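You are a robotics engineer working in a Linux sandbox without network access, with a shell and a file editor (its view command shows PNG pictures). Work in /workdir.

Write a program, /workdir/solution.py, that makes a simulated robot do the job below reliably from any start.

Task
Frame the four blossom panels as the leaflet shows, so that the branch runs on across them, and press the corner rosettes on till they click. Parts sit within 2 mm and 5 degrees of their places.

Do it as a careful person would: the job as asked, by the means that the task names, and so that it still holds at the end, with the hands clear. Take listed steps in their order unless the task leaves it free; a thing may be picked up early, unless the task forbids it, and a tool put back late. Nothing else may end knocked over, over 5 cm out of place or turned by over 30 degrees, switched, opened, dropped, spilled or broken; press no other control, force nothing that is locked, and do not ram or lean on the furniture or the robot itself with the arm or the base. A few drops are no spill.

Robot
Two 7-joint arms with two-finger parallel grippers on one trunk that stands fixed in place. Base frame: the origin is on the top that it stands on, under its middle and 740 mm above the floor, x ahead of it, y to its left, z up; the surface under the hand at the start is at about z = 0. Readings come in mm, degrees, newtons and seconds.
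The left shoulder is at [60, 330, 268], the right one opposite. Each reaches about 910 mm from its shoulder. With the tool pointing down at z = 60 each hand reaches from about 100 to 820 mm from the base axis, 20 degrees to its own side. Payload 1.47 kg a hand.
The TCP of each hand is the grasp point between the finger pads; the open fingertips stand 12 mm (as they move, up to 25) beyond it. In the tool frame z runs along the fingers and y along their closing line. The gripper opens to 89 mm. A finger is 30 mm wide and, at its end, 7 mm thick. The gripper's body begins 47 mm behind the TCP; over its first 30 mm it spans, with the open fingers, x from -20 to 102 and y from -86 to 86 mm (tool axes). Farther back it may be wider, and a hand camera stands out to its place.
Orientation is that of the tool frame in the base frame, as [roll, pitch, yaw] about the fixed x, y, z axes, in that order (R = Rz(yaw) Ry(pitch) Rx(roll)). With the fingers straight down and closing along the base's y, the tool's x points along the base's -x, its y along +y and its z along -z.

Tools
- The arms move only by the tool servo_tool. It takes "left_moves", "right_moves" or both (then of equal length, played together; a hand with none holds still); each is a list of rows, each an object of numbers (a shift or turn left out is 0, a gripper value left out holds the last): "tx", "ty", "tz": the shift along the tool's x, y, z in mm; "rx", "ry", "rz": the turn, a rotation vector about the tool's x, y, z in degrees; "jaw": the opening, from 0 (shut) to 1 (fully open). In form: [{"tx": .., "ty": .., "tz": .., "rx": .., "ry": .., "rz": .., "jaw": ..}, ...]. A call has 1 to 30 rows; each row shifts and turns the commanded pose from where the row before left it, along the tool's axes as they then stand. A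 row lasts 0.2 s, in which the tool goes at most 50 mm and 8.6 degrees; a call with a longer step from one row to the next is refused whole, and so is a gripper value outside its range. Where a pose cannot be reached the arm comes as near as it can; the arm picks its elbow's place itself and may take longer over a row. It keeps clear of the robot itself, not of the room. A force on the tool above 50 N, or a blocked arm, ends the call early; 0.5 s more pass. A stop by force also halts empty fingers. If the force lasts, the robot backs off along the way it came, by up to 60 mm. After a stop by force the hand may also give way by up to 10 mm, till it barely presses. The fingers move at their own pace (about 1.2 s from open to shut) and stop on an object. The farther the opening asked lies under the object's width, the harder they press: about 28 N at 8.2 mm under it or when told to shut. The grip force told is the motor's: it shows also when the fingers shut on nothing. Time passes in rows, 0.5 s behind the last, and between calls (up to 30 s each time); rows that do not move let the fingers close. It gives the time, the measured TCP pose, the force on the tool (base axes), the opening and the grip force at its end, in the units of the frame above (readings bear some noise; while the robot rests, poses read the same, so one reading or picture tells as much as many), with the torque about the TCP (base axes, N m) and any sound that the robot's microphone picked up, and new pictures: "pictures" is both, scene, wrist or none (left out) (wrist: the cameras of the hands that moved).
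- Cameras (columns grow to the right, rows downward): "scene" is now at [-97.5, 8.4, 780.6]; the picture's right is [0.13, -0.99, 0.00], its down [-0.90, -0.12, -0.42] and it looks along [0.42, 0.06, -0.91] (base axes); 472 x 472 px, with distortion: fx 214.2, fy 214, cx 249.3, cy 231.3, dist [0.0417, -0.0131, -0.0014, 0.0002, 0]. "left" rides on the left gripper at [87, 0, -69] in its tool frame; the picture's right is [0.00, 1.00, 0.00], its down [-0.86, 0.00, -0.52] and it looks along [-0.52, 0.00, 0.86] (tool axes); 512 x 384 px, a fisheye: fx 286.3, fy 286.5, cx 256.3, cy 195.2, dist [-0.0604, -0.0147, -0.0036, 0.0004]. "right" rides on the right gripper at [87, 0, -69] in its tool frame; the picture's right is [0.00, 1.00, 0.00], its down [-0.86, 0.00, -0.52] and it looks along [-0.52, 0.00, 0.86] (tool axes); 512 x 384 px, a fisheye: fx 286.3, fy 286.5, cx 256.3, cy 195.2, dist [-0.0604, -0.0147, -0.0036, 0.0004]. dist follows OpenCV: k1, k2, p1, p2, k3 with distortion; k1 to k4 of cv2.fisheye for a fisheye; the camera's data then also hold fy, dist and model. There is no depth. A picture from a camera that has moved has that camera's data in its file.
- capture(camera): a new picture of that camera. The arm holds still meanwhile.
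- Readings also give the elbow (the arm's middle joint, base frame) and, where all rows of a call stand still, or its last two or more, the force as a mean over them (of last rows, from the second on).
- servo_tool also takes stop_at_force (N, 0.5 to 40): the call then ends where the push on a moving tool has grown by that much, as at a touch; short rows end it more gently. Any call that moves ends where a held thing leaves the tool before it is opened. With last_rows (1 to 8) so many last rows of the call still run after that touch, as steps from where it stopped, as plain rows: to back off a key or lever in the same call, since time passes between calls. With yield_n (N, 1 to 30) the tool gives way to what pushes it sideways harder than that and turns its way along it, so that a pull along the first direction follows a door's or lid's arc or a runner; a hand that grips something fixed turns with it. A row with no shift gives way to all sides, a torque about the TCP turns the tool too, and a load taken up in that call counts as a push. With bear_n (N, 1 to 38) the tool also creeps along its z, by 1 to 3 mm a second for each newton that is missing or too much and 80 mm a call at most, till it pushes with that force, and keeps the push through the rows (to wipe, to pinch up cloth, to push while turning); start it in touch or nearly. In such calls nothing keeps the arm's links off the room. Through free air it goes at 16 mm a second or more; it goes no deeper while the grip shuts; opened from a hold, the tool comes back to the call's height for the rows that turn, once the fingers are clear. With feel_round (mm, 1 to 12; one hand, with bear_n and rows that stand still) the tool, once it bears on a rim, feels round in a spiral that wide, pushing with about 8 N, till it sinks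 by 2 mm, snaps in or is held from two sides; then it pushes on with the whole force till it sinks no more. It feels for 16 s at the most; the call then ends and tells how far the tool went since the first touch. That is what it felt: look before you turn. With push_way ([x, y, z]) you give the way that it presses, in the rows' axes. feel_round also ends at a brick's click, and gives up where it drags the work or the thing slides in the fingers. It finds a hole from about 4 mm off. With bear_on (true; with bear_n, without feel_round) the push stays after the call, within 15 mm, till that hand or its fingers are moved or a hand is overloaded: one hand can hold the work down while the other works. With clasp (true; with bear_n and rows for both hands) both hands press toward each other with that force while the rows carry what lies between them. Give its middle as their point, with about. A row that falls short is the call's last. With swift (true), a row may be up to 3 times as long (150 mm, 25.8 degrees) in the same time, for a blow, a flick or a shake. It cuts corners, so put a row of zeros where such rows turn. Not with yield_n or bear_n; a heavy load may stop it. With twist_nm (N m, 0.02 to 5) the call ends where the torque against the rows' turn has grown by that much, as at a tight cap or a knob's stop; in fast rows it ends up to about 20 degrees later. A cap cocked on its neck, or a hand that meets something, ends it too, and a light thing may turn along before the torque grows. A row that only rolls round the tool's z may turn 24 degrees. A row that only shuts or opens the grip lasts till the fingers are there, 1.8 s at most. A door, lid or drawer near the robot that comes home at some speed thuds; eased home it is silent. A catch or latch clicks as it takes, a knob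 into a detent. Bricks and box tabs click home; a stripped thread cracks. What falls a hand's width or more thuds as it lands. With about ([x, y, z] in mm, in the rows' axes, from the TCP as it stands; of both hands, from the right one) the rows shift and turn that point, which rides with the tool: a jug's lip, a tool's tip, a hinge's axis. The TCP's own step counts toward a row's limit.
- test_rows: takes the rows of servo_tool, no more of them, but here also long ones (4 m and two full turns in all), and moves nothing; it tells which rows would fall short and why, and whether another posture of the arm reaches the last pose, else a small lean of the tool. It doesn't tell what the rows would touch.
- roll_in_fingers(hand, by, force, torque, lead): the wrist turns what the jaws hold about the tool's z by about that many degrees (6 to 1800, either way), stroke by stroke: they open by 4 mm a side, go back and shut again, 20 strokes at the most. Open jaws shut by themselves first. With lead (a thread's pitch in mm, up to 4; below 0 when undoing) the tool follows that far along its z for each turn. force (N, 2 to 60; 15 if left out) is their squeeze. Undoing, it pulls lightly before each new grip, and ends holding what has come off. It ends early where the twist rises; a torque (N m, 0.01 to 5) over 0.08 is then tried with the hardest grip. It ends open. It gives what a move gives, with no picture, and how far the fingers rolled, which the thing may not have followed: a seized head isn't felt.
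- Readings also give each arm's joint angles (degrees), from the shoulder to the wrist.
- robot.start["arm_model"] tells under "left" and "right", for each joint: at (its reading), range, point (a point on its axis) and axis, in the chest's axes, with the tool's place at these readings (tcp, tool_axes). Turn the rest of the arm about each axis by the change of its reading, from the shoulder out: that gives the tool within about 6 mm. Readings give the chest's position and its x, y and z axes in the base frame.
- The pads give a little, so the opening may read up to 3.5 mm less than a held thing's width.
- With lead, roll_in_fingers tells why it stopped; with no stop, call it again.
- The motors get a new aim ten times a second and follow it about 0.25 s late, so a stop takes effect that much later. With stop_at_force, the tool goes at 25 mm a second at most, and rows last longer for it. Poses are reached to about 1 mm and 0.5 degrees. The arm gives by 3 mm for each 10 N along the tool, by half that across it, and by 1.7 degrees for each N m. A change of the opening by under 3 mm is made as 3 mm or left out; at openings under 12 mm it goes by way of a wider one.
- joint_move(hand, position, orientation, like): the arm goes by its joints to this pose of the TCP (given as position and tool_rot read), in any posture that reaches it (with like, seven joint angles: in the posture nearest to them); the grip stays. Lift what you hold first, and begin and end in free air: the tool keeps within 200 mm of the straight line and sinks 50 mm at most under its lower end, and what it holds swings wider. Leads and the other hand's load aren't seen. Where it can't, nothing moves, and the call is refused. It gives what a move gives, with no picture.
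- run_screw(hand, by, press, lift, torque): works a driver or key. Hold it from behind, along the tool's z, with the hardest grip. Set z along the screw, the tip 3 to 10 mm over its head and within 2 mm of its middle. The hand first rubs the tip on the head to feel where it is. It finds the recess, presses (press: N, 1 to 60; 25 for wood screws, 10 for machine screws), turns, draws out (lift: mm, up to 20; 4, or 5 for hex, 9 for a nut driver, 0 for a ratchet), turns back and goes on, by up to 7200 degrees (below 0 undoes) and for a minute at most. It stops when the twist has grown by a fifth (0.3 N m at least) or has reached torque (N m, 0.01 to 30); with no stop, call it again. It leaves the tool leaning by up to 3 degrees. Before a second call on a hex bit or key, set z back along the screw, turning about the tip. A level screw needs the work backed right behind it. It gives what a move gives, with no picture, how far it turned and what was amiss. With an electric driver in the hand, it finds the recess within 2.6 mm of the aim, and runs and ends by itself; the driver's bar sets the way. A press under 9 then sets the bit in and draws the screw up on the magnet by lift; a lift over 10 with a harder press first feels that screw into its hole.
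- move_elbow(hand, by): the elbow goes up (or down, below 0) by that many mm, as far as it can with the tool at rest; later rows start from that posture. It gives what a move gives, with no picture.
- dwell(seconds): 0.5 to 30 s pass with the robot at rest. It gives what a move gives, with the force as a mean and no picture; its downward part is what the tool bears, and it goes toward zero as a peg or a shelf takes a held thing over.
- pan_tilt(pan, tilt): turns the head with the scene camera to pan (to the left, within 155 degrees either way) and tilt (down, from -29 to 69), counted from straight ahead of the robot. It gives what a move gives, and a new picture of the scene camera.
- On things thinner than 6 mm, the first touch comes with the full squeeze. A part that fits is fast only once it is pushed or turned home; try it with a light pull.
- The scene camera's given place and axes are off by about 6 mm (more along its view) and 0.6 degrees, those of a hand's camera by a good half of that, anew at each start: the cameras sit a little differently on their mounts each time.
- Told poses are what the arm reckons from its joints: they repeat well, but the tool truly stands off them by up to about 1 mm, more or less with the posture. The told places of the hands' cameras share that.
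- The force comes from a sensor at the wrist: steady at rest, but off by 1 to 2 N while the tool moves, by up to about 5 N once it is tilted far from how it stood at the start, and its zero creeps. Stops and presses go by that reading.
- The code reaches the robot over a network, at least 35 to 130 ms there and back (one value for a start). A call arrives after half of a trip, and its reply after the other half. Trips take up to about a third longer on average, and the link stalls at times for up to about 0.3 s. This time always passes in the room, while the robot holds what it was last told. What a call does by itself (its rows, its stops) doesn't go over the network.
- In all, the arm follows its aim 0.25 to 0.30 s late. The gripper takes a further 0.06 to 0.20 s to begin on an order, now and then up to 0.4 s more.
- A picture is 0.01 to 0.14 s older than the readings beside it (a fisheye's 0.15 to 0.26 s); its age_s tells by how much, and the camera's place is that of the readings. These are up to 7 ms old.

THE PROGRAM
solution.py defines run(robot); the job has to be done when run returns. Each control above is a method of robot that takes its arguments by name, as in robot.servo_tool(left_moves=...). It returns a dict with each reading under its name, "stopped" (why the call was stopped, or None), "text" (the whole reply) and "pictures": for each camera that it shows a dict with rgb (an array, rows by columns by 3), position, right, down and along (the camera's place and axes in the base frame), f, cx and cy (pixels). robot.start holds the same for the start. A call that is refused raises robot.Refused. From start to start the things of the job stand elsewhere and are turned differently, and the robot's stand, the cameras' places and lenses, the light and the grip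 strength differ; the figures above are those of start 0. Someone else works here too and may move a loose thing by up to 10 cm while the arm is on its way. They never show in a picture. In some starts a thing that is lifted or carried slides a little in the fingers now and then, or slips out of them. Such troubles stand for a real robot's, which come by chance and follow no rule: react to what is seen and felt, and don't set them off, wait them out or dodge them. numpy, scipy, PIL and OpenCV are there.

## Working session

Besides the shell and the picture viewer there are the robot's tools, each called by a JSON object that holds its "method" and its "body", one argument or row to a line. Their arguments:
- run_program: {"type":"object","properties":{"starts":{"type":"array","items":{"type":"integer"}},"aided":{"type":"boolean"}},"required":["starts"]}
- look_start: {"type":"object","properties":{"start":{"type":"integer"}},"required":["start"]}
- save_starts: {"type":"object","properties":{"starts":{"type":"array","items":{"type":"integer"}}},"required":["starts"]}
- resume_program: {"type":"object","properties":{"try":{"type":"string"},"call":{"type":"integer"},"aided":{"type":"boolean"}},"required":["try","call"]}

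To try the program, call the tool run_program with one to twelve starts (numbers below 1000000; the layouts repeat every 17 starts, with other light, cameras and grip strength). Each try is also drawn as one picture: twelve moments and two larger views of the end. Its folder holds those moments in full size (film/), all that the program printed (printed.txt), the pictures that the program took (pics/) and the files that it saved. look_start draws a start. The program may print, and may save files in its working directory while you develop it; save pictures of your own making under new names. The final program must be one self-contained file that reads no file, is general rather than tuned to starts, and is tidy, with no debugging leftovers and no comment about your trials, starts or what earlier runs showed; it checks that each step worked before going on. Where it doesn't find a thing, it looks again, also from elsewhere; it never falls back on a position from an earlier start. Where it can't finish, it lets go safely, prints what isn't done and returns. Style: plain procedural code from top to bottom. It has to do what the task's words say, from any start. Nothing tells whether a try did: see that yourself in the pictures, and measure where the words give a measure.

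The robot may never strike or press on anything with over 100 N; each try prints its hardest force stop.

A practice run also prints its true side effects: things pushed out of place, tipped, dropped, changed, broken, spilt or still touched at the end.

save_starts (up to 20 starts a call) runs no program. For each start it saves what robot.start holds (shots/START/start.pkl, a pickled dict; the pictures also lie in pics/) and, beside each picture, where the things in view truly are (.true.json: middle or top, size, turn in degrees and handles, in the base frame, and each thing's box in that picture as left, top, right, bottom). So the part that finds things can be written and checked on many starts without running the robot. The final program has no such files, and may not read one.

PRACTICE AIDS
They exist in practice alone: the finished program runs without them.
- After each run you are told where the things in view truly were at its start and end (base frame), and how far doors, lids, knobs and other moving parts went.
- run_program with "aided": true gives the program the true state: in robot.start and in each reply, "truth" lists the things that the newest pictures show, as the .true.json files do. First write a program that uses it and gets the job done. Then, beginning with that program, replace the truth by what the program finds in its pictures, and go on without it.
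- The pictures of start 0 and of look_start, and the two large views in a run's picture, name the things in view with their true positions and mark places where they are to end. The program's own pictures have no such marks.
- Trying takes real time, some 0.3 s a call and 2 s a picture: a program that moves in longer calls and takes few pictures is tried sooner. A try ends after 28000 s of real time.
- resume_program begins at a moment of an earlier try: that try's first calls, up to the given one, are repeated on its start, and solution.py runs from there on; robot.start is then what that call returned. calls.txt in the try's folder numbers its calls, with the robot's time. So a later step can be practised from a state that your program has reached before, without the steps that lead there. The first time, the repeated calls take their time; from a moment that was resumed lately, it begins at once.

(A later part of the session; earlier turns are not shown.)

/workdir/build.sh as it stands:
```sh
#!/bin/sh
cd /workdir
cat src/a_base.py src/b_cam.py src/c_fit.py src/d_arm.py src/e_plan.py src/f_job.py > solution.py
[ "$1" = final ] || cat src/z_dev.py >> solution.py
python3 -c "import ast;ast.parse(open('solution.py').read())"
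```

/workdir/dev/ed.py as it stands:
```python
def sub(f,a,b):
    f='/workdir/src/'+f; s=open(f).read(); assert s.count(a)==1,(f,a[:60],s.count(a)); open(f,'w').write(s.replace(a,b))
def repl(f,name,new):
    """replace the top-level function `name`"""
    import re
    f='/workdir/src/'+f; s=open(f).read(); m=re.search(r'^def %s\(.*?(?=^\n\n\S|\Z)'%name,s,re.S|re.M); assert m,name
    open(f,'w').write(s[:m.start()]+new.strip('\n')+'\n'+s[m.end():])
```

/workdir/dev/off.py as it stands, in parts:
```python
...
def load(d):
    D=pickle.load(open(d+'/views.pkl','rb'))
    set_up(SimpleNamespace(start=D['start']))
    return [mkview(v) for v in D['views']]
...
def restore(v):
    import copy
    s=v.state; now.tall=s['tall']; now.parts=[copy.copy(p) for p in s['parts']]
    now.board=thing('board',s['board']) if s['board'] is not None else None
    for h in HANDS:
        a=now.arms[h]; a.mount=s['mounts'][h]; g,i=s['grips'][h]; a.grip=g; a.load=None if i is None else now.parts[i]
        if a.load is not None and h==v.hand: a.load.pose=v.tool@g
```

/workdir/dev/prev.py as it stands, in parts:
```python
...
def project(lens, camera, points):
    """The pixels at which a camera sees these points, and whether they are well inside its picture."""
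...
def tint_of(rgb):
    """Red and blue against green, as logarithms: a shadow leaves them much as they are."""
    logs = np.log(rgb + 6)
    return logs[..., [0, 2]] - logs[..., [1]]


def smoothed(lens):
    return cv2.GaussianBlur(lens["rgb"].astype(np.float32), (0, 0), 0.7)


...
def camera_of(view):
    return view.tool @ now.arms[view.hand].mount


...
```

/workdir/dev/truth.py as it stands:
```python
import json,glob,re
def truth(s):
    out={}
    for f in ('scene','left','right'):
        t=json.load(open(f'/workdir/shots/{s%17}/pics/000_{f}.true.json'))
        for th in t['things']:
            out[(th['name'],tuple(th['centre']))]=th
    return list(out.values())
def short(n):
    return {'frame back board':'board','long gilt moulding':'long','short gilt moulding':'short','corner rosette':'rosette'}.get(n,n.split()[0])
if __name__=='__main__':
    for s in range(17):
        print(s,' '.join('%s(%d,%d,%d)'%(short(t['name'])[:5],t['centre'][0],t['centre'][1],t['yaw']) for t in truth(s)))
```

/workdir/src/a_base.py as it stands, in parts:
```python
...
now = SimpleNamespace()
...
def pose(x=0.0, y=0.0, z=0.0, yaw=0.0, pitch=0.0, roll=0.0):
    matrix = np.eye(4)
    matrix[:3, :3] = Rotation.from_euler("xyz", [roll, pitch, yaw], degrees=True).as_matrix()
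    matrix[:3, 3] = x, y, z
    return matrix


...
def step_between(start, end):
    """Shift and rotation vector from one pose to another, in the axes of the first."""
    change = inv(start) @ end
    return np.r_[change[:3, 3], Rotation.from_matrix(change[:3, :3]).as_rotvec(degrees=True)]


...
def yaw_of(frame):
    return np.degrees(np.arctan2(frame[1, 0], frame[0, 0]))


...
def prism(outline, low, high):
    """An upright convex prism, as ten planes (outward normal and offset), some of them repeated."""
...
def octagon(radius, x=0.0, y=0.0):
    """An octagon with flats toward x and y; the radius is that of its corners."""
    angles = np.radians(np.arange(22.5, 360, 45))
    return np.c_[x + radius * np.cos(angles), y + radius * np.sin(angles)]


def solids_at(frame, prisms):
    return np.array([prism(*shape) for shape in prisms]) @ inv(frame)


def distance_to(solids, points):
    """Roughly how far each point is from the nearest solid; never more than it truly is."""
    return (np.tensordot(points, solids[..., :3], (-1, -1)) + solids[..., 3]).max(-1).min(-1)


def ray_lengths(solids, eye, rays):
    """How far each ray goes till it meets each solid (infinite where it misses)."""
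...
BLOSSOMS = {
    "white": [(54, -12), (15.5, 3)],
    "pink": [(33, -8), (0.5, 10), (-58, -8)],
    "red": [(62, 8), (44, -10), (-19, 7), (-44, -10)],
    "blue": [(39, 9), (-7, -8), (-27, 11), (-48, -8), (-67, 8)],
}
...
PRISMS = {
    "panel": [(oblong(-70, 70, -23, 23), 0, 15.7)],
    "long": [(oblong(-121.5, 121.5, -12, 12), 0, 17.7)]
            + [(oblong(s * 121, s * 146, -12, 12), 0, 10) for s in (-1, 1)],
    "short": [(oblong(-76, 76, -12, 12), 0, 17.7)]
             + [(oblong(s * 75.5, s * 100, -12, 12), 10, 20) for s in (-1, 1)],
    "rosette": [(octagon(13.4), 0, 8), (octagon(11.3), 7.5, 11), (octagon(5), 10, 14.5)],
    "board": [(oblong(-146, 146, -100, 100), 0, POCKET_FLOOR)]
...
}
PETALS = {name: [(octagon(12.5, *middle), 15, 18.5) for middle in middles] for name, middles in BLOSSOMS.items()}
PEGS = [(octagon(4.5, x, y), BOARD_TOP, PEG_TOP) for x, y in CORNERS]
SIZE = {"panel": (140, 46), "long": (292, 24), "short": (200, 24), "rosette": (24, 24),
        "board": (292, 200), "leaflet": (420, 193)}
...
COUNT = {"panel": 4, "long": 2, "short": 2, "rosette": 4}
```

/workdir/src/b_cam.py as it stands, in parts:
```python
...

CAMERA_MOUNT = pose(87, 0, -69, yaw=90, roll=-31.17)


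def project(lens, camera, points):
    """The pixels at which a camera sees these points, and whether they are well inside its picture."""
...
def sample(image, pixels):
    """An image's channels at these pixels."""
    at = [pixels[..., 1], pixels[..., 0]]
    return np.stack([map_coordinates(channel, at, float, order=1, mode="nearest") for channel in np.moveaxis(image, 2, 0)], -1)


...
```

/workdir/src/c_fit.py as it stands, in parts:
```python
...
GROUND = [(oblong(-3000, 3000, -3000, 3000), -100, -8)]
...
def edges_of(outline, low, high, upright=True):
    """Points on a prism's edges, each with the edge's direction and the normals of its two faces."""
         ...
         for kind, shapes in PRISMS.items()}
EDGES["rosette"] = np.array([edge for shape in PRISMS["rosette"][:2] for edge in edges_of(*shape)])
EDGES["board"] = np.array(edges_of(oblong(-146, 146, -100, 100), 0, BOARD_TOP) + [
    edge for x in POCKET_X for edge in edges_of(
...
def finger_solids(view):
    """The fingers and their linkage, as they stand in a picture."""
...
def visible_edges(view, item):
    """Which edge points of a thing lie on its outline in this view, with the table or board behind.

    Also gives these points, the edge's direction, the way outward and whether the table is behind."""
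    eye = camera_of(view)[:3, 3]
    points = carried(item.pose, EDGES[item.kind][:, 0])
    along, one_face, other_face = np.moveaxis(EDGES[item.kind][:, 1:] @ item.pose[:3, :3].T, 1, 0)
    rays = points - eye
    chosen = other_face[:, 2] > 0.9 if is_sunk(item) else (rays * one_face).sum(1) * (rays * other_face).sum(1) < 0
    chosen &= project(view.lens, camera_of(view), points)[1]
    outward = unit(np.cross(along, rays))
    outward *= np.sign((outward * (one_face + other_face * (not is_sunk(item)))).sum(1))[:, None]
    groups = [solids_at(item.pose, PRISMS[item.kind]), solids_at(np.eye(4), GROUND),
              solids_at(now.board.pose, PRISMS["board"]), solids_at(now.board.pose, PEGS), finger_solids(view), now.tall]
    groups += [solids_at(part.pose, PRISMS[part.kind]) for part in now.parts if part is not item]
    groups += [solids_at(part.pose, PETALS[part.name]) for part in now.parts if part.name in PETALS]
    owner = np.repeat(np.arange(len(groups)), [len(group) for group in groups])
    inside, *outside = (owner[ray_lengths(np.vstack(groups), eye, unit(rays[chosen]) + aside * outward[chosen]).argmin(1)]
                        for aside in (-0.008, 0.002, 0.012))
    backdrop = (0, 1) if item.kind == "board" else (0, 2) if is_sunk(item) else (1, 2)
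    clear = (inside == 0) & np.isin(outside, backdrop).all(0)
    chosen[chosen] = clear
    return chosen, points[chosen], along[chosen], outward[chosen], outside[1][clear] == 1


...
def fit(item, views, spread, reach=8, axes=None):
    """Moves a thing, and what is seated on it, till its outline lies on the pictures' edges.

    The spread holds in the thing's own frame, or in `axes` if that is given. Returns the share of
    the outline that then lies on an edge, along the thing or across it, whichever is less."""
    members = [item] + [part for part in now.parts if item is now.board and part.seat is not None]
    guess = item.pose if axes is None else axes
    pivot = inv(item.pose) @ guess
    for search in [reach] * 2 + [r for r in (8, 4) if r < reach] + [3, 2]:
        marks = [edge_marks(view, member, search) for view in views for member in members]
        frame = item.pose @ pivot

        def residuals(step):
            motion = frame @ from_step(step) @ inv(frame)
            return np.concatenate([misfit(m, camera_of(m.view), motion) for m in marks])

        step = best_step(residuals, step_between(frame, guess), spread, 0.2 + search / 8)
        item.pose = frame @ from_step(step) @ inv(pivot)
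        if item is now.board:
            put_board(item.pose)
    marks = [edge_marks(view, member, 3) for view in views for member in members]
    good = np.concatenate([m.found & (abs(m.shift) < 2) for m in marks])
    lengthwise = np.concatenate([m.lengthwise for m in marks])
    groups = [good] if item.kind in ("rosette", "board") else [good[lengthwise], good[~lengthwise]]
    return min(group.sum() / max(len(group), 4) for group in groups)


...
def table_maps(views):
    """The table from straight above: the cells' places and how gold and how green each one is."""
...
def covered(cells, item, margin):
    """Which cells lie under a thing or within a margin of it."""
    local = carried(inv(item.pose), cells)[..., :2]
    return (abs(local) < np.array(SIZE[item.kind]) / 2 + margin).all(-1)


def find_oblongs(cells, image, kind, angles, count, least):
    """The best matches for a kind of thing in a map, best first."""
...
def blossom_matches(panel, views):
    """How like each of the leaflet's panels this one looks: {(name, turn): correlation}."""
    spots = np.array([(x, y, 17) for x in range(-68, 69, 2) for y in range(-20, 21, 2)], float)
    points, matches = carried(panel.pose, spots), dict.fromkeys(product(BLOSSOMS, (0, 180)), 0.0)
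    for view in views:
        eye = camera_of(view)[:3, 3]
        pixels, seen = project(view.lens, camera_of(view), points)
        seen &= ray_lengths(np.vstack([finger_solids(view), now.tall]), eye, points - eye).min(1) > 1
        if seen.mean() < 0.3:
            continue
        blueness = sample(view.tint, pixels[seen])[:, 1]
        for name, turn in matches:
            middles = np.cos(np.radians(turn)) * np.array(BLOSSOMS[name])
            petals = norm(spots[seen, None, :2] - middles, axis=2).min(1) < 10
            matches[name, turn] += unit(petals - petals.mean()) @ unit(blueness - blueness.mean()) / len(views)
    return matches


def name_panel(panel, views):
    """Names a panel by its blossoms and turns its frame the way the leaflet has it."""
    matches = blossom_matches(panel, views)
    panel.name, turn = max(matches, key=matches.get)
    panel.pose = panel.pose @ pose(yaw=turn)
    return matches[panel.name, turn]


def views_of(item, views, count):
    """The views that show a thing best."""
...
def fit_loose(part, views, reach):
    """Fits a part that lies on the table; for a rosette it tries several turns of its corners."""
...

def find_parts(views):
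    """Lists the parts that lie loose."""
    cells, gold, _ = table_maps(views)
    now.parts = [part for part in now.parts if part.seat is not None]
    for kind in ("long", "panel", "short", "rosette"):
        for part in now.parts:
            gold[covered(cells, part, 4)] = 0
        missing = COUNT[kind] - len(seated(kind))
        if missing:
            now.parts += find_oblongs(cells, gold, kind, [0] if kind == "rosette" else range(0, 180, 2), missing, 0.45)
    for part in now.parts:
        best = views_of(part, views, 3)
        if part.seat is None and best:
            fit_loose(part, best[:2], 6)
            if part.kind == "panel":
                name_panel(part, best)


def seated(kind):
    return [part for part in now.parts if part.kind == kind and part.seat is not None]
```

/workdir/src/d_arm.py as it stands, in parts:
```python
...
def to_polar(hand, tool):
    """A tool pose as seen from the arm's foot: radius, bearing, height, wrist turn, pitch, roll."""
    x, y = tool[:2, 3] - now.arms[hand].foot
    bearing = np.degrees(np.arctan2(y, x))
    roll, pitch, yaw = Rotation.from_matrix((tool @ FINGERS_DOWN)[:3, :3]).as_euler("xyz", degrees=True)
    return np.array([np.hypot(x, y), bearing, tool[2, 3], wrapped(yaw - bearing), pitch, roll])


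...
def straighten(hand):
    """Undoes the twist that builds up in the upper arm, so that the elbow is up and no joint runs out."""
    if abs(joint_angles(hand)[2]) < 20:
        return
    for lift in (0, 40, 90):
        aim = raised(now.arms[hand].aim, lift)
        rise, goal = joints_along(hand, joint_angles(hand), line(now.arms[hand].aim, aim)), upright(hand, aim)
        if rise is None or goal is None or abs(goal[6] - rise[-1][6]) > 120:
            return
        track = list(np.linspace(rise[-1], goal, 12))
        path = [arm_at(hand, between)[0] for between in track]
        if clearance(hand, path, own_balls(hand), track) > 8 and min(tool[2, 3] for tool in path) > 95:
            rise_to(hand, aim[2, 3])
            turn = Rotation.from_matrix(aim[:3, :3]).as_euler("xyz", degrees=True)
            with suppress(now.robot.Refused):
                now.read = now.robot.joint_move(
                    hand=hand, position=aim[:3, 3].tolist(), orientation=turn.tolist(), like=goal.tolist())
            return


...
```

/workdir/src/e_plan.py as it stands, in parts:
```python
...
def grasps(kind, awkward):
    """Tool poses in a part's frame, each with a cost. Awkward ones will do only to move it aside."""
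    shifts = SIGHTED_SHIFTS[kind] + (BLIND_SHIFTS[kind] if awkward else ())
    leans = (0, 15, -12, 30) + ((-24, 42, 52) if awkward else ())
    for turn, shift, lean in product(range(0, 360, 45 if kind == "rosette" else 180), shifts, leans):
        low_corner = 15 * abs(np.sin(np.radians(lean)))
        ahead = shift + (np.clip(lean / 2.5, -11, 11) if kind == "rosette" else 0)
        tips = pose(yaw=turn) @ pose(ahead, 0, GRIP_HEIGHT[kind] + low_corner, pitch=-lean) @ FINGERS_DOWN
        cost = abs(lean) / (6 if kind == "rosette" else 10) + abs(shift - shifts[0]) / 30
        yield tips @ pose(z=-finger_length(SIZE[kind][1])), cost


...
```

```bash
cd /workdir && PYTHONPATH=dev python3 - <<'E'
from ed import *
# --- kit: trim
sub('a_base.py','''    "rosette": [(octagon(13.4), 0, 8), (octagon(11.3), 7.5, 11), (octagon(5), 10, 14.5)],''','''    "rosette": [(octagon(13.4), 0, 8), (octagon(11.3), 7.5, 11)],''')
sub('a_base.py','''PETALS = {name: [(octagon(12.5, *middle), 15, 18.5) for middle in middles] for name, middles in BLOSSOMS.items()}
''','''# What is not gold on a part: the blossoms and a rosette's jewel.
TRIM = {name: [(octagon(11.8, *middle), 15, 18.5) for middle in middles] for name, middles in BLOSSOMS.items()}
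TRIM["rosette"] = [(octagon(5), 10, 14.5)]
''')
sub('a_base.py','''    return np.array([prism(*shape) for shape in prisms]) @ inv(frame)''','''    return np.array([prism(*shape) for shape in prisms]).reshape(-1, 10, 4) @ inv(frame)''')
sub('a_base.py','''    return (np.tensordot(points, solids[..., :3], (-1, -1)) + solids[..., 3]).max(-1).min(-1)''','''    return (np.tensordot(points, solids[..., :3], (-1, -1)) + solids[..., 3]).max(-1).min(-1, initial=np.inf)''')
sub('c_fit.py','''EDGES["rosette"] = np.array([edge for shape in PRISMS["rosette"][:2] for edge in edges_of(*shape)])
''','')
sub('c_fit.py','''    groups += [solids_at(part.pose, PETALS[part.name]) for part in now.parts if part.name in PETALS]
''','''    groups += [solids_at(part.pose, TRIM.get(part.name, [])) for part in now.parts]
''')
sub('c_fit.py','''    groups = [good] if item.kind in ("rosette", "board") else [good[lengthwise], good[~lengthwise]]
    return min(group.sum() / max(len(group), 4) for group in groups)''','''    groups = [] if item.kind in ("rosette", "board") else [good[lengthwise], good[~lengthwise]]
    return min([good.sum() / max(len(good), 8)] + [group.mean() for group in groups if len(group) > 3])''')
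sub('c_fit.py','''        if seen.mean() < 0.3:
''','''        seen &= sample(view.lens["rgb"], pixels)[:, 1] < GLARE
        if seen.mean() < 0.3:
''')
sub('b_cam.py','''CAMERA_MOUNT = pose(87, 0, -69, yaw=90, roll=-31.17)
''','''CAMERA_MOUNT = pose(87, 0, -69, yaw=90, roll=-31.17)
# From this much green on, a pixel is too bright to show its colour.
GLARE = 240
''')
repl('c_fit.py','name_panel','''
def name_panel(panel, views):
    """Names a panel by its blossoms, if they show, and turns its frame the way the leaflet has it."""
    matches = blossom_matches(panel, views)
    name, turn = max(matches, key=matches.get)
    if matches[name, turn] > (0.4 if panel.name in BLOSSOMS else 0):
        panel.name, panel.pose = name, panel.pose @ pose(yaw=turn)
''')
repl('c_fit.py','find_parts','''
def find_parts(views):
    """Lists the parts that lie flat on the table."""
    cells, gold, _ = table_maps(views)
    gold[covered(cells, now.board, 4)] = 0
    for kind in ("long", "panel", "short", "rosette"):
        for part in now.parts:
            gold[covered(cells, part, 4)] = 0
        missing = COUNT[kind] - len(seated(kind))
        if missing:
            now.parts += find_oblongs(cells, gold, kind, [0] if kind == "rosette" else range(0, 180, 2), missing, 0.45)
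    for part in loose_parts():
        best = views_of(part, views, 3)
        if not best or fit_loose(part, best[:2], 6) < 0.5:
            now.parts = [other for other in now.parts if other is not part]
        elif part.kind == "panel":
            name_panel(part, best)
''')
sub('c_fit.py','''def seated(kind):''','''def loose_parts():
    return [part for part in now.parts if part.seat is None]


def seated(kind):''')
# --- arm
sub('d_arm.py','''        if rise is None or goal is None or abs(goal[6] - rise[-1][6]) > 120:
''','''        if rise is None or goal is None or abs(goal[6] - rise[-1][6]) > 120 or max(goal[3], abs(goal[6])) > 162:
''')
# --- plan
sub('e_plan.py','''        cost = abs(lean) / (6 if kind == "rosette" else 10) + abs(shift - shifts[0]) / 30''','''        cost = abs(lean) / (10 if awkward else 4) + abs(shift - shifts[0]) / 30''')
E
./build.sh final; cat > dev/t.py <<'E'
from off import *
import re
for d in sorted(glob.glob('runs/01[78]_*')):
    V=load(d); s=int(d.split('start')[1])
    last=int(re.search(r'v(\d+) parts',open(d+'/log.txt').read()).group(1))
    restore(V[last+1]); now.parts=[]; now.leaflet=now.tall[-1:]
    Q=[]; f=fit_loose
    def g(p,v,r): q=f(p,v,r); Q.append((round(q,2),p.kind[:2])); return q
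    S.fit_loose=g
    views=[v for v in V[:last+1] if abs(to_polar(v.hand,v.tool)[4])>20]
    find_parts(views); print(s,len(now.parts),[(float(a),b) for a,b in sorted(Q)[:3]],[p.name for p in now.parts if p.kind=='panel'],[round(float(max(blossom_matches(p,views_of(p,views,3)).values())),2) for p in now.parts if p.kind=='panel'])
    # hover naming
    out=[]
    for m in re.finditer(r'v(\d+)\s+name (\w+)',open(d+'/log.txt').read()):
        v=V[int(m.group(1))]; restore(v); p=[p for p in now.parts if p.name==m.group(2)][0]; f(p,[v],10); M=sorted(blossom_matches(p,[v]).items(),key=lambda x:-x[1]); out.append('%s%s %.2f/%.2f'%(p.name[0],'' if M[0][0]==(p.name,0) else '!!',M[0][1],M[1][1]))
    print('    ',*out)
E
python3 dev/t.py
```

```text
102 12 [(0.83, 'pa'), (0.88, 'sh'), (0.89, 'pa')] ['red', 'white', 'pink', 'blue'] [0.81, 0.71, 0.79, 0.81]
     r 0.78/0.15 p 0.76/0.13 b 0.85/0.19 w 0.64/0.14
103 12 [(0.76, 'pa'), (0.86, 'pa'), (0.93, 'ro')] ['red', 'white', 'pink', 'blue'] [0.82, 0.71, 0.79, 0.84]
     r 0.79/0.11 b 0.84/0.18 p 0.80/0.14 w 0.64/0.14
105 12 [(0.8, 'pa'), (0.81, 'pa'), (0.82, 'pa')] ['red', 'white', 'pink', 'blue'] [0.78, 0.73, 0.83, 0.83]
     r 0.80/0.09 p 0.81/0.12 w 0.60/0.11 b 0.85/0.18
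106 12 [(0.54, 'pa'), (0.92, 'sh'), (0.95, 'pa')] ['red', 'white', 'pink', 'blue'] [0.25, 0.69, 0.77, 0.45]
     b 0.84/0.18 p 0.70/0.12 p 0.74/0.18 w 0.64/0.16 r 0.63/0.15
104 12 [(0.83, 'pa'), (0.89, 'lo'), (0.94, 'lo')] ['red', 'white', 'pink', 'blue'] [0.79, 0.67, 0.83, 0.85]
     p 0.78/0.12 w 0.61/0.14 b 0.84/0.17 r 0.80/0.13
107 12 [(0.75, 'pa'), (0.77, 'pa'), (0.87, 'pa')] ['red', 'white', 'pink', 'blue'] [0.79, 0.73, 0.85, 0.81]
     p 0.78/0.15 r 0.81/0.09 w 0.65/0.13 b 0.82/0.18
108 12 [(0.75, 'pa'), (0.81, 'pa'), (0.89, 'ro')] ['white', 'red', 'pink', 'blue'] [0.7, 0.84, 0.83, 0.81]
     r 0.77/0.08 w 0.62/0.09 b 0.79/0.18 p 0.77/0.13
109 12 [(0.75, 'pa'), (0.88, 'ro'), (0.91, 'pa')] ['red', 'white', 'pink', 'blue'] [0.76, 0.73, 0.84, 0.67]
     b 0.85/0.17 p 0.80/0.12 r 0.78/0.08 w 0.63/0.14 w 0.66/0.13
110 12 [(0.77, 'pa'), (0.86, 'pa'), (0.86, 'ro')] ['red', 'white', 'pink', 'blue'] [0.72, 0.67, 0.65, 0.86]
     b 0.84/0.19 r 0.77/0.07 b 0.82/0.18 w 0.65/0.14 p 0.81/0.12 p 0.78/0.15
111 12 [(0.77, 'pa'), (0.8, 'sh'), (0.86, 'lo')] ['red', 'white', 'pink', 'blue'] [0.79, 0.72, 0.56, 0.85]
     r 0.74/0.11 p 0.80/0.18 b 0.85/0.17 w 0.44/0.16 w 0.44/0.16 w 0.48/0.16 w 0.44/0.16
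112 12 [(0.91, 'pa'), (0.95, 'ro'), (0.95, 'sh')] ['red', 'pink', 'white', 'blue'] [0.82, 0.83, 0.43, 0.82]
     w 0.61/0.08 p 0.77/0.14 r 0.78/0.06 w 0.64/0.14 b 0.82/0.19
113 12 [(0.83, 'pa'), (0.88, 'pa'), (0.94, 'sh')] ['white', 'red', 'pink', 'blue'] [0.68, 0.78, 0.83, 0.83]
     r 0.79/0.10 p 0.80/0.18 b 0.83/0.19 w 0.60/0.11 b 0.83/0.18
```

```bash
cd /workdir && cat > src/c_stray.py <<'E'


# ---------------------------------------------------------------- finding a part that has fallen on something

# Pictures are laid out on a level sheet of cells round the place, at this height.
SHEET_HEIGHT, SHEET_CELL, SHEET_CELLS = 25, 2, 260


def first_met(part, eye, cells, hiding):
    """Along the rays through these cells: the height of the first thing other than the part, and if it is gold."""
    others = [other for other in now.parts if other is not part]
    gold = [solids_at(other.pose, PRISMS[other.kind]) for other in others]
    plain = [solids_at(other.pose, TRIM[other.name]) for other in others if other.name in TRIM]
    plain += [solids_at(now.board.pose, PRISMS["board"]), solids_at(pose(z=8), GROUND), *hiding]
    lengths = np.array([ray_lengths(solids, eye, cells - eye).min(-1) for solids in gold + plain])
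    return eye[2] + lengths.min(0) * (SHEET_HEIGHT - eye[2]), lengths.argmin(0) < len(gold)


def sheet_of(view, part, cells):
    """What a view shows on the sheet (1 gold, -1 not gold, 0 unclear) and what it would show without the part."""
    eye = camera_of(view)[:3, 3]
    pixels, seen = project(view.lens, camera_of(view), cells)
    rgb = sample(smoothed(view.lens), pixels)
    red, blue = np.moveaxis(tint_of(rgb) - now.arms[view.hand].table_tint, -1, 0)
    shown = np.clip(np.minimum(red - 0.2, -0.22 - blue) / 0.15, -1, 1) * (rgb[..., 1] < GLARE)
    shown[(shown > 0) & (rgb[..., 0] < 40)] = 0
    shown[red > 1.1] = -1
    heights, gold = first_met(part, eye, cells, [solids_at(now.board.pose, PEGS), finger_solids(view), now.tall])
    return SimpleNamespace(eye=eye, shown=shown, gold=gold, heights=np.where(seen, heights, np.inf))


def body_points(part):
    """Points just inside a part's upper and lower faces, and which of them are gold."""
    length, width = SIZE[part.kind]
    step = np.sqrt(length * width / 110)
    x, y = (np.linspace(1.5 - size / 2, size / 2 - 1.5, round(size / step) + 1) for size in (length, width))
    points, trim = np.array(list(product(x, y, np.arange(0.5, 21)))), TRIM.get(part.name, [])
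    inside = distance_to(solids_at(np.eye(4), PRISMS[part.kind] + trim), points) < 0
    points = points[inside & ~(np.roll(inside, 1) & np.roll(inside, -1))]
    return points, distance_to(solids_at(np.eye(4), trim), points) > 0


def locate(part, views, spread):
    """Finds how a part lies, on whatever it has come down on, by trying many poses about its last one.

    The best pose is the lowest that accounts for where the pictures show gold and where they do not.
    Tells whether it does so well enough."""
    span = (np.arange(SHEET_CELLS) - SHEET_CELLS / 2) * SHEET_CELL
    cells = np.array(list(product(part.pose[0, 3] + span, part.pose[1, 3] + span, [SHEET_HEIGHT])))
    ground = first_met(part, np.r_[part.pose[:2, 3], 1e5], cells, [])[0]
    sheets = [sheet_of(view, part, cells) for view in views]
    body, gold = body_points(part)

    def cell_at(xy):
        return np.clip(np.rint((xy - cells[0, :2]) / SHEET_CELL), 0, SHEET_CELLS - 1).astype(int) @ (SHEET_CELLS, 1)

    def judge(poses):
        """Lifts the poses onto what lies under them; gives what each explains and what share of it fits."""
        points = Rotation.from_euler("xyz", poses[:, :2:-1], degrees=True).as_matrix() @ body.T
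        points = points.transpose(0, 2, 1) + poses[:, None, :3]
        lift = np.maximum((ground[cell_at(points[..., :2])] + 0.5 - points[..., 2]).max(1), 0)
        poses[:, 2] += lift
        points[..., 2] += lift[:, None]
        gain, fitting, clear = 0, 0, 1
        for sheet in sheets:
            rays = points - sheet.eye
            at = cell_at(sheet.eye[:2] + rays[..., :2] * (SHEET_HEIGHT - sheet.eye[2]) / rays[..., 2:])
            shown = sheet.shown[at] * (points[..., 2] > sheet.heights[at] - 1)
            gain += (shown * (1.0 * gold - sheet.gold[at])).mean(1) / len(sheets)
            fitting, clear = fitting + np.maximum(shown * (2 * gold - 1), 0).sum(1), clear + abs(shown).sum(1)
        return gain, fitting / clear

    dice = np.random.default_rng(0)
    poses = np.r_[part.pose[:2, 3], 0, yaw_of(part.pose), 0, 0] + dice.normal(size=(12000, 6)) * [1, 1, 0, 1, 0, 0] * spread
    for scale in np.geomspace(1.5, 0.08, 16):
        gain, share = np.hstack([judge(some) for some in np.array_split(poses, 12)])
        order = np.argsort(0.0005 * poses[:, 2] - gain)
        x, y, z, yaw, pitch, roll = best = poses[order[0]]
        poses = poses[order[:150]].repeat(16, 0) + scale * dice.normal((0, 0, -0.5, 0, 0, 0), 1, (2400, 6)) * [5, 5, 6, 4, 4, 6]
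        poses[0] = best
        poses[:, 4:] = np.clip(poses[:, 4:], -40, 40)
    part.pose = pose(x, y, z, yaw, pitch, roll)
    now.debug = gain[order[0]], share[order[0]]
    return gain[order[0]] > 0.015 and share[order[0]] > 0.75
E
sed -i 's#src/c_fit.py#src/c_fit.py src/c_stray.py#' build.sh
PYTHONPATH=dev python3 - <<'E'
from ed import *
repl('c_fit.py','name_panel','''
def name_panel(panel, views):
    """Names a panel by its blossoms and turns its frame the way the leaflet has it."""
    matches = blossom_matches(panel, views)
    done = [other.name for other in seated("panel")]
    name, turn = max((match for match in matches if match[0] not in done), key=matches.get)
    if panel.name not in BLOSSOMS or matches[name, turn] > 0.35:
        panel.name, panel.pose = name, panel.pose @ pose(yaw=turn)
''')
sub('c_fit.py','fit_loose(part, best[:2], 6) < 0.5','fit_loose(part, best[:2], 6) < 0.4')
E
./build.sh final; cat > dev/t.py <<'E'
from off import *
V=load('runs/017_start103'); restore(V[46]); p=now.arms['right'].load; now.arms['right'].load=None
print(V[50].read['truth'] and [(t['centre'],t['yaw'],t['tilt']) for v in V[47:57] for t in v.read['truth'] if 'white' in t['name']][:1])
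p.pose=pose(300,270,58,10)
views=views_of(now.board,V[47:57],4)
t=time.time(); print(locate(p,views,55),now.debug,time.time()-t,step_between(np.eye(4),p.pose))
span=(np.arange(SHEET_CELLS)-SHEET_CELLS/2)*SHEET_CELL; cells=np.array(list(product(320+span,200+span,[SHEET_HEIGHT])))
ims=[]
for v in views:
    s=sheet_of(v,p,cells); px,_=project(v.lens,camera_of(v),cells)
    ims+=[sample(v.lens['rgb'],px).reshape(260,260,3).astype(np.uint8),(np.dstack([127+127*s.shown,127+127*s.shown*(s.heights<50),255.*s.gold]).reshape(260,260,3)).astype(np.uint8)]
sheet([cv2.resize(i,None,fx=1.5,fy=1.5) for i in ims],4)
E
python3 dev/t.py
```

```text
[([327.0, 244.0, 21.0], -90.0, 4)]
True (np.float64(0.4817236084479444), np.float64(0.8501254046924462)) 4.630946397781372 [327.9  241.22  14.44 -11.69   0.11   0.02]
```

View /workdir/dev/a.png

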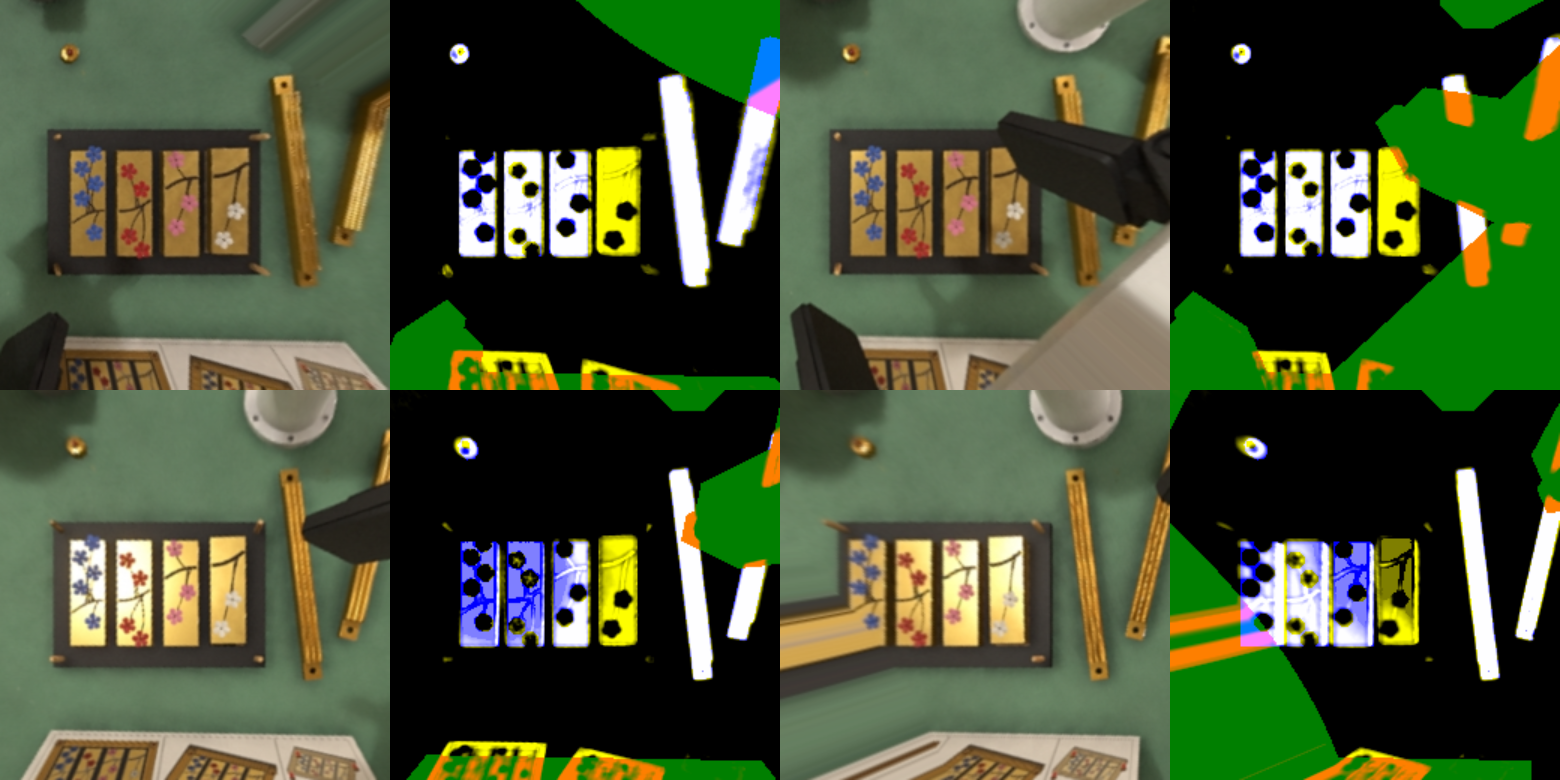

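```bash
cd /workdir && wc -l src/*.py && cat build.sh && cat src/a_base.py
```

```text
  147 src/a_base.py
   79 src/b_cam.py
  350 src/c_fit.py
   84 src/c_stray.py
  329 src/d_arm.py
  179 src/e_plan.py
  349 src/f_job.py
   35 src/t_survey.py
   57 src/z_dev.py
 1609 total
#!/bin/sh
cd /workdir
cat src/a_base.py src/b_cam.py src/c_fit.py src/c_stray.py src/d_arm.py src/e_plan.py src/f_job.py > solution.py
[ "$1" = final ] || cat src/z_dev.py >> solution.py
python3 -c "import ast;ast.parse(open('solution.py').read())"
"""Frames the four blossom panels: panels, long mouldings, short mouldings, rosettes.

Lengths are in mm and angles in degrees. A pose is a 4 x 4 matrix. A part's own frame has its
origin in the middle of its underside and x along its length.
"""
from contextlib import suppress
from itertools import islice, product
from types import SimpleNamespace

import cv2
import numpy as np
from numpy.linalg import inv, norm
from scipy.ndimage import gaussian_filter1d, map_coordinates
from scipy.spatial.transform import Rotation

HANDS = ("left", "right")
OTHER = {"left": "right", "right": "left"}
OUTWARD = {"left": 1, "right": -1}

# What the program knows at present: the last readings, the arms and the things on the table.
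now = SimpleNamespace()


class Trouble(Exception):
    """A step did not work out."""


# ---------------------------------------------------------------- poses and solids

def pose(x=0.0, y=0.0, z=0.0, yaw=0.0, pitch=0.0, roll=0.0):
    matrix = np.eye(4)
    matrix[:3, :3] = Rotation.from_euler("xyz", [roll, pitch, yaw], degrees=True).as_matrix()
    matrix[:3, 3] = x, y, z
    return matrix


def from_step(step):
    """The pose for a shift and a rotation vector."""
    matrix = np.eye(4)
    matrix[:3, :3] = cv2.Rodrigues(np.radians(step[3:6]))[0]
    matrix[:3, 3] = step[:3]
    return matrix


def step_between(start, end):
    """Shift and rotation vector from one pose to another, in the axes of the first."""
    change = inv(start) @ end
    return np.r_[change[:3, 3], Rotation.from_matrix(change[:3, :3]).as_rotvec(degrees=True)]


def carried(frame, points):
    return np.asarray(points, float) @ frame[:3, :3].T + frame[:3, 3]


def raised(frame, by):
    return pose(z=by) @ frame


def yaw_of(frame):
    return np.degrees(np.arctan2(frame[1, 0], frame[0, 0]))


def wrapped(angle):
    return (angle + 180) % 360 - 180


def unit(vectors):
    return vectors / (norm(vectors, axis=-1, keepdims=True) + 1e-12)


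def prism(outline, low, high):
    """An upright convex prism, as ten planes (outward normal and offset), some of them repeated."""
    outline = np.asarray(outline, float)
    along = unit(np.roll(outline, -1, 0) - outline)
    normals = np.c_[along[:, 1], -along[:, 0]]
    sides = np.c_[normals, np.zeros(len(outline)), -(normals * outline).sum(1)]
    return np.resize(np.vstack([sides, [0, 0, 1, -high], [0, 0, -1, low]]), (10, 4))


def oblong(x0, x1, y0, y1):
    (x0, x1), (y0, y1) = sorted((x0, x1)), sorted((y0, y1))
    return [(x0, y0), (x1, y0), (x1, y1), (x0, y1)]


def octagon(radius, x=0.0, y=0.0):
    """An octagon with flats toward x and y; the radius is that of its corners."""
    angles = np.radians(np.arange(22.5, 360, 45))
    return np.c_[x + radius * np.cos(angles), y + radius * np.sin(angles)]


def solids_at(frame, prisms):
    return np.array([prism(*shape) for shape in prisms]).reshape(-1, 10, 4) @ inv(frame)


def distance_to(solids, points):
    """Roughly how far each point is from the nearest solid; never more than it truly is."""
    return (np.tensordot(points, solids[..., :3], (-1, -1)) + solids[..., 3]).max(-1).min(-1, initial=np.inf)


def ray_lengths(solids, eye, rays):
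    """How far each ray goes till it meets each solid (infinite where it misses)."""
    rate = np.tensordot(rays, solids[..., :3], (-1, -1)) + 1e-12
    reach = -(solids[..., :3] @ eye + solids[..., 3]) / rate
    enter = np.where(rate < 0, reach, 0).max(-1)
    leave = np.where(rate > 0, reach, np.inf).min(-1)
    return np.where(enter < leave, enter, np.inf)


# ---------------------------------------------------------------- the kit

POCKET = (46.6, 140.6)
POCKET_X = (-93, -31, 31, 93)
POCKET_FLOOR, BOARD_TOP, FRAME_TOP, PEG_TOP, ROSETTE_TOP = 9, 12, 32, 40, 47
PEG_X, PEG_Y = 134, 88
CORNERS = list(product((-PEG_X, PEG_X), (-PEG_Y, PEG_Y)))

# The leaflet's picture: the panels from left to right, with the middles of their blossoms.
BLOSSOMS = {
    "white": [(54, -12), (15.5, 3)],
    "pink": [(33, -8), (0.5, 10), (-58, -8)],
    "red": [(62, 8), (44, -10), (-19, 7), (-44, -10)],
    "blue": [(39, 9), (-7, -8), (-27, 11), (-48, -8), (-67, 8)],
}

# Each kind of thing as prisms (outline, low, high), and its length and width.
PRISMS = {
    "panel": [(oblong(-70, 70, -23, 23), 0, 15.7)],
    "long": [(oblong(-121.5, 121.5, -12, 12), 0, 17.7)]
            + [(oblong(s * 121, s * 146, -12, 12), 0, 10) for s in (-1, 1)],
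    "short": [(oblong(-76, 76, -12, 12), 0, 17.7)]
             + [(oblong(s * 75.5, s * 100, -12, 12), 10, 20) for s in (-1, 1)],
    "rosette": [(octagon(13.4), 0, 8), (octagon(11.3), 7.5, 11)],
    "board": [(oblong(-146, 146, -100, 100), 0, POCKET_FLOOR)]
             + [(oblong(-146, 146, s * 71.5, s * 100), 8, BOARD_TOP) for s in (-1, 1)]
             + [(oblong(s * 117.5, s * 146, -99, 99), 8, BOARD_TOP) for s in (-1, 1)]
             + [(oblong(x - 6.5, x + 6.5, -99, 99), 8, BOARD_TOP) for x in (-62, 0, 62)],
}
# What is not gold on a part: the blossoms and a rosette's jewel.
TRIM = {name: [(octagon(11.8, *middle), 15, 18.5) for middle in middles] for name, middles in BLOSSOMS.items()}
TRIM["rosette"] = [(octagon(5), 10, 14.5)]
PEGS = [(octagon(4.5, x, y), BOARD_TOP, PEG_TOP) for x, y in CORNERS]
SIZE = {"panel": (140, 46), "long": (292, 24), "short": (200, 24), "rosette": (24, 24),
        "board": (292, 200), "leaflet": (420, 193)}
LEAFLET_HEIGHT = 265

# The parts in the leaflet's order, and how many there are of each.
COUNT = {"panel": 4, "long": 2, "short": 2, "rosette": 4}
```

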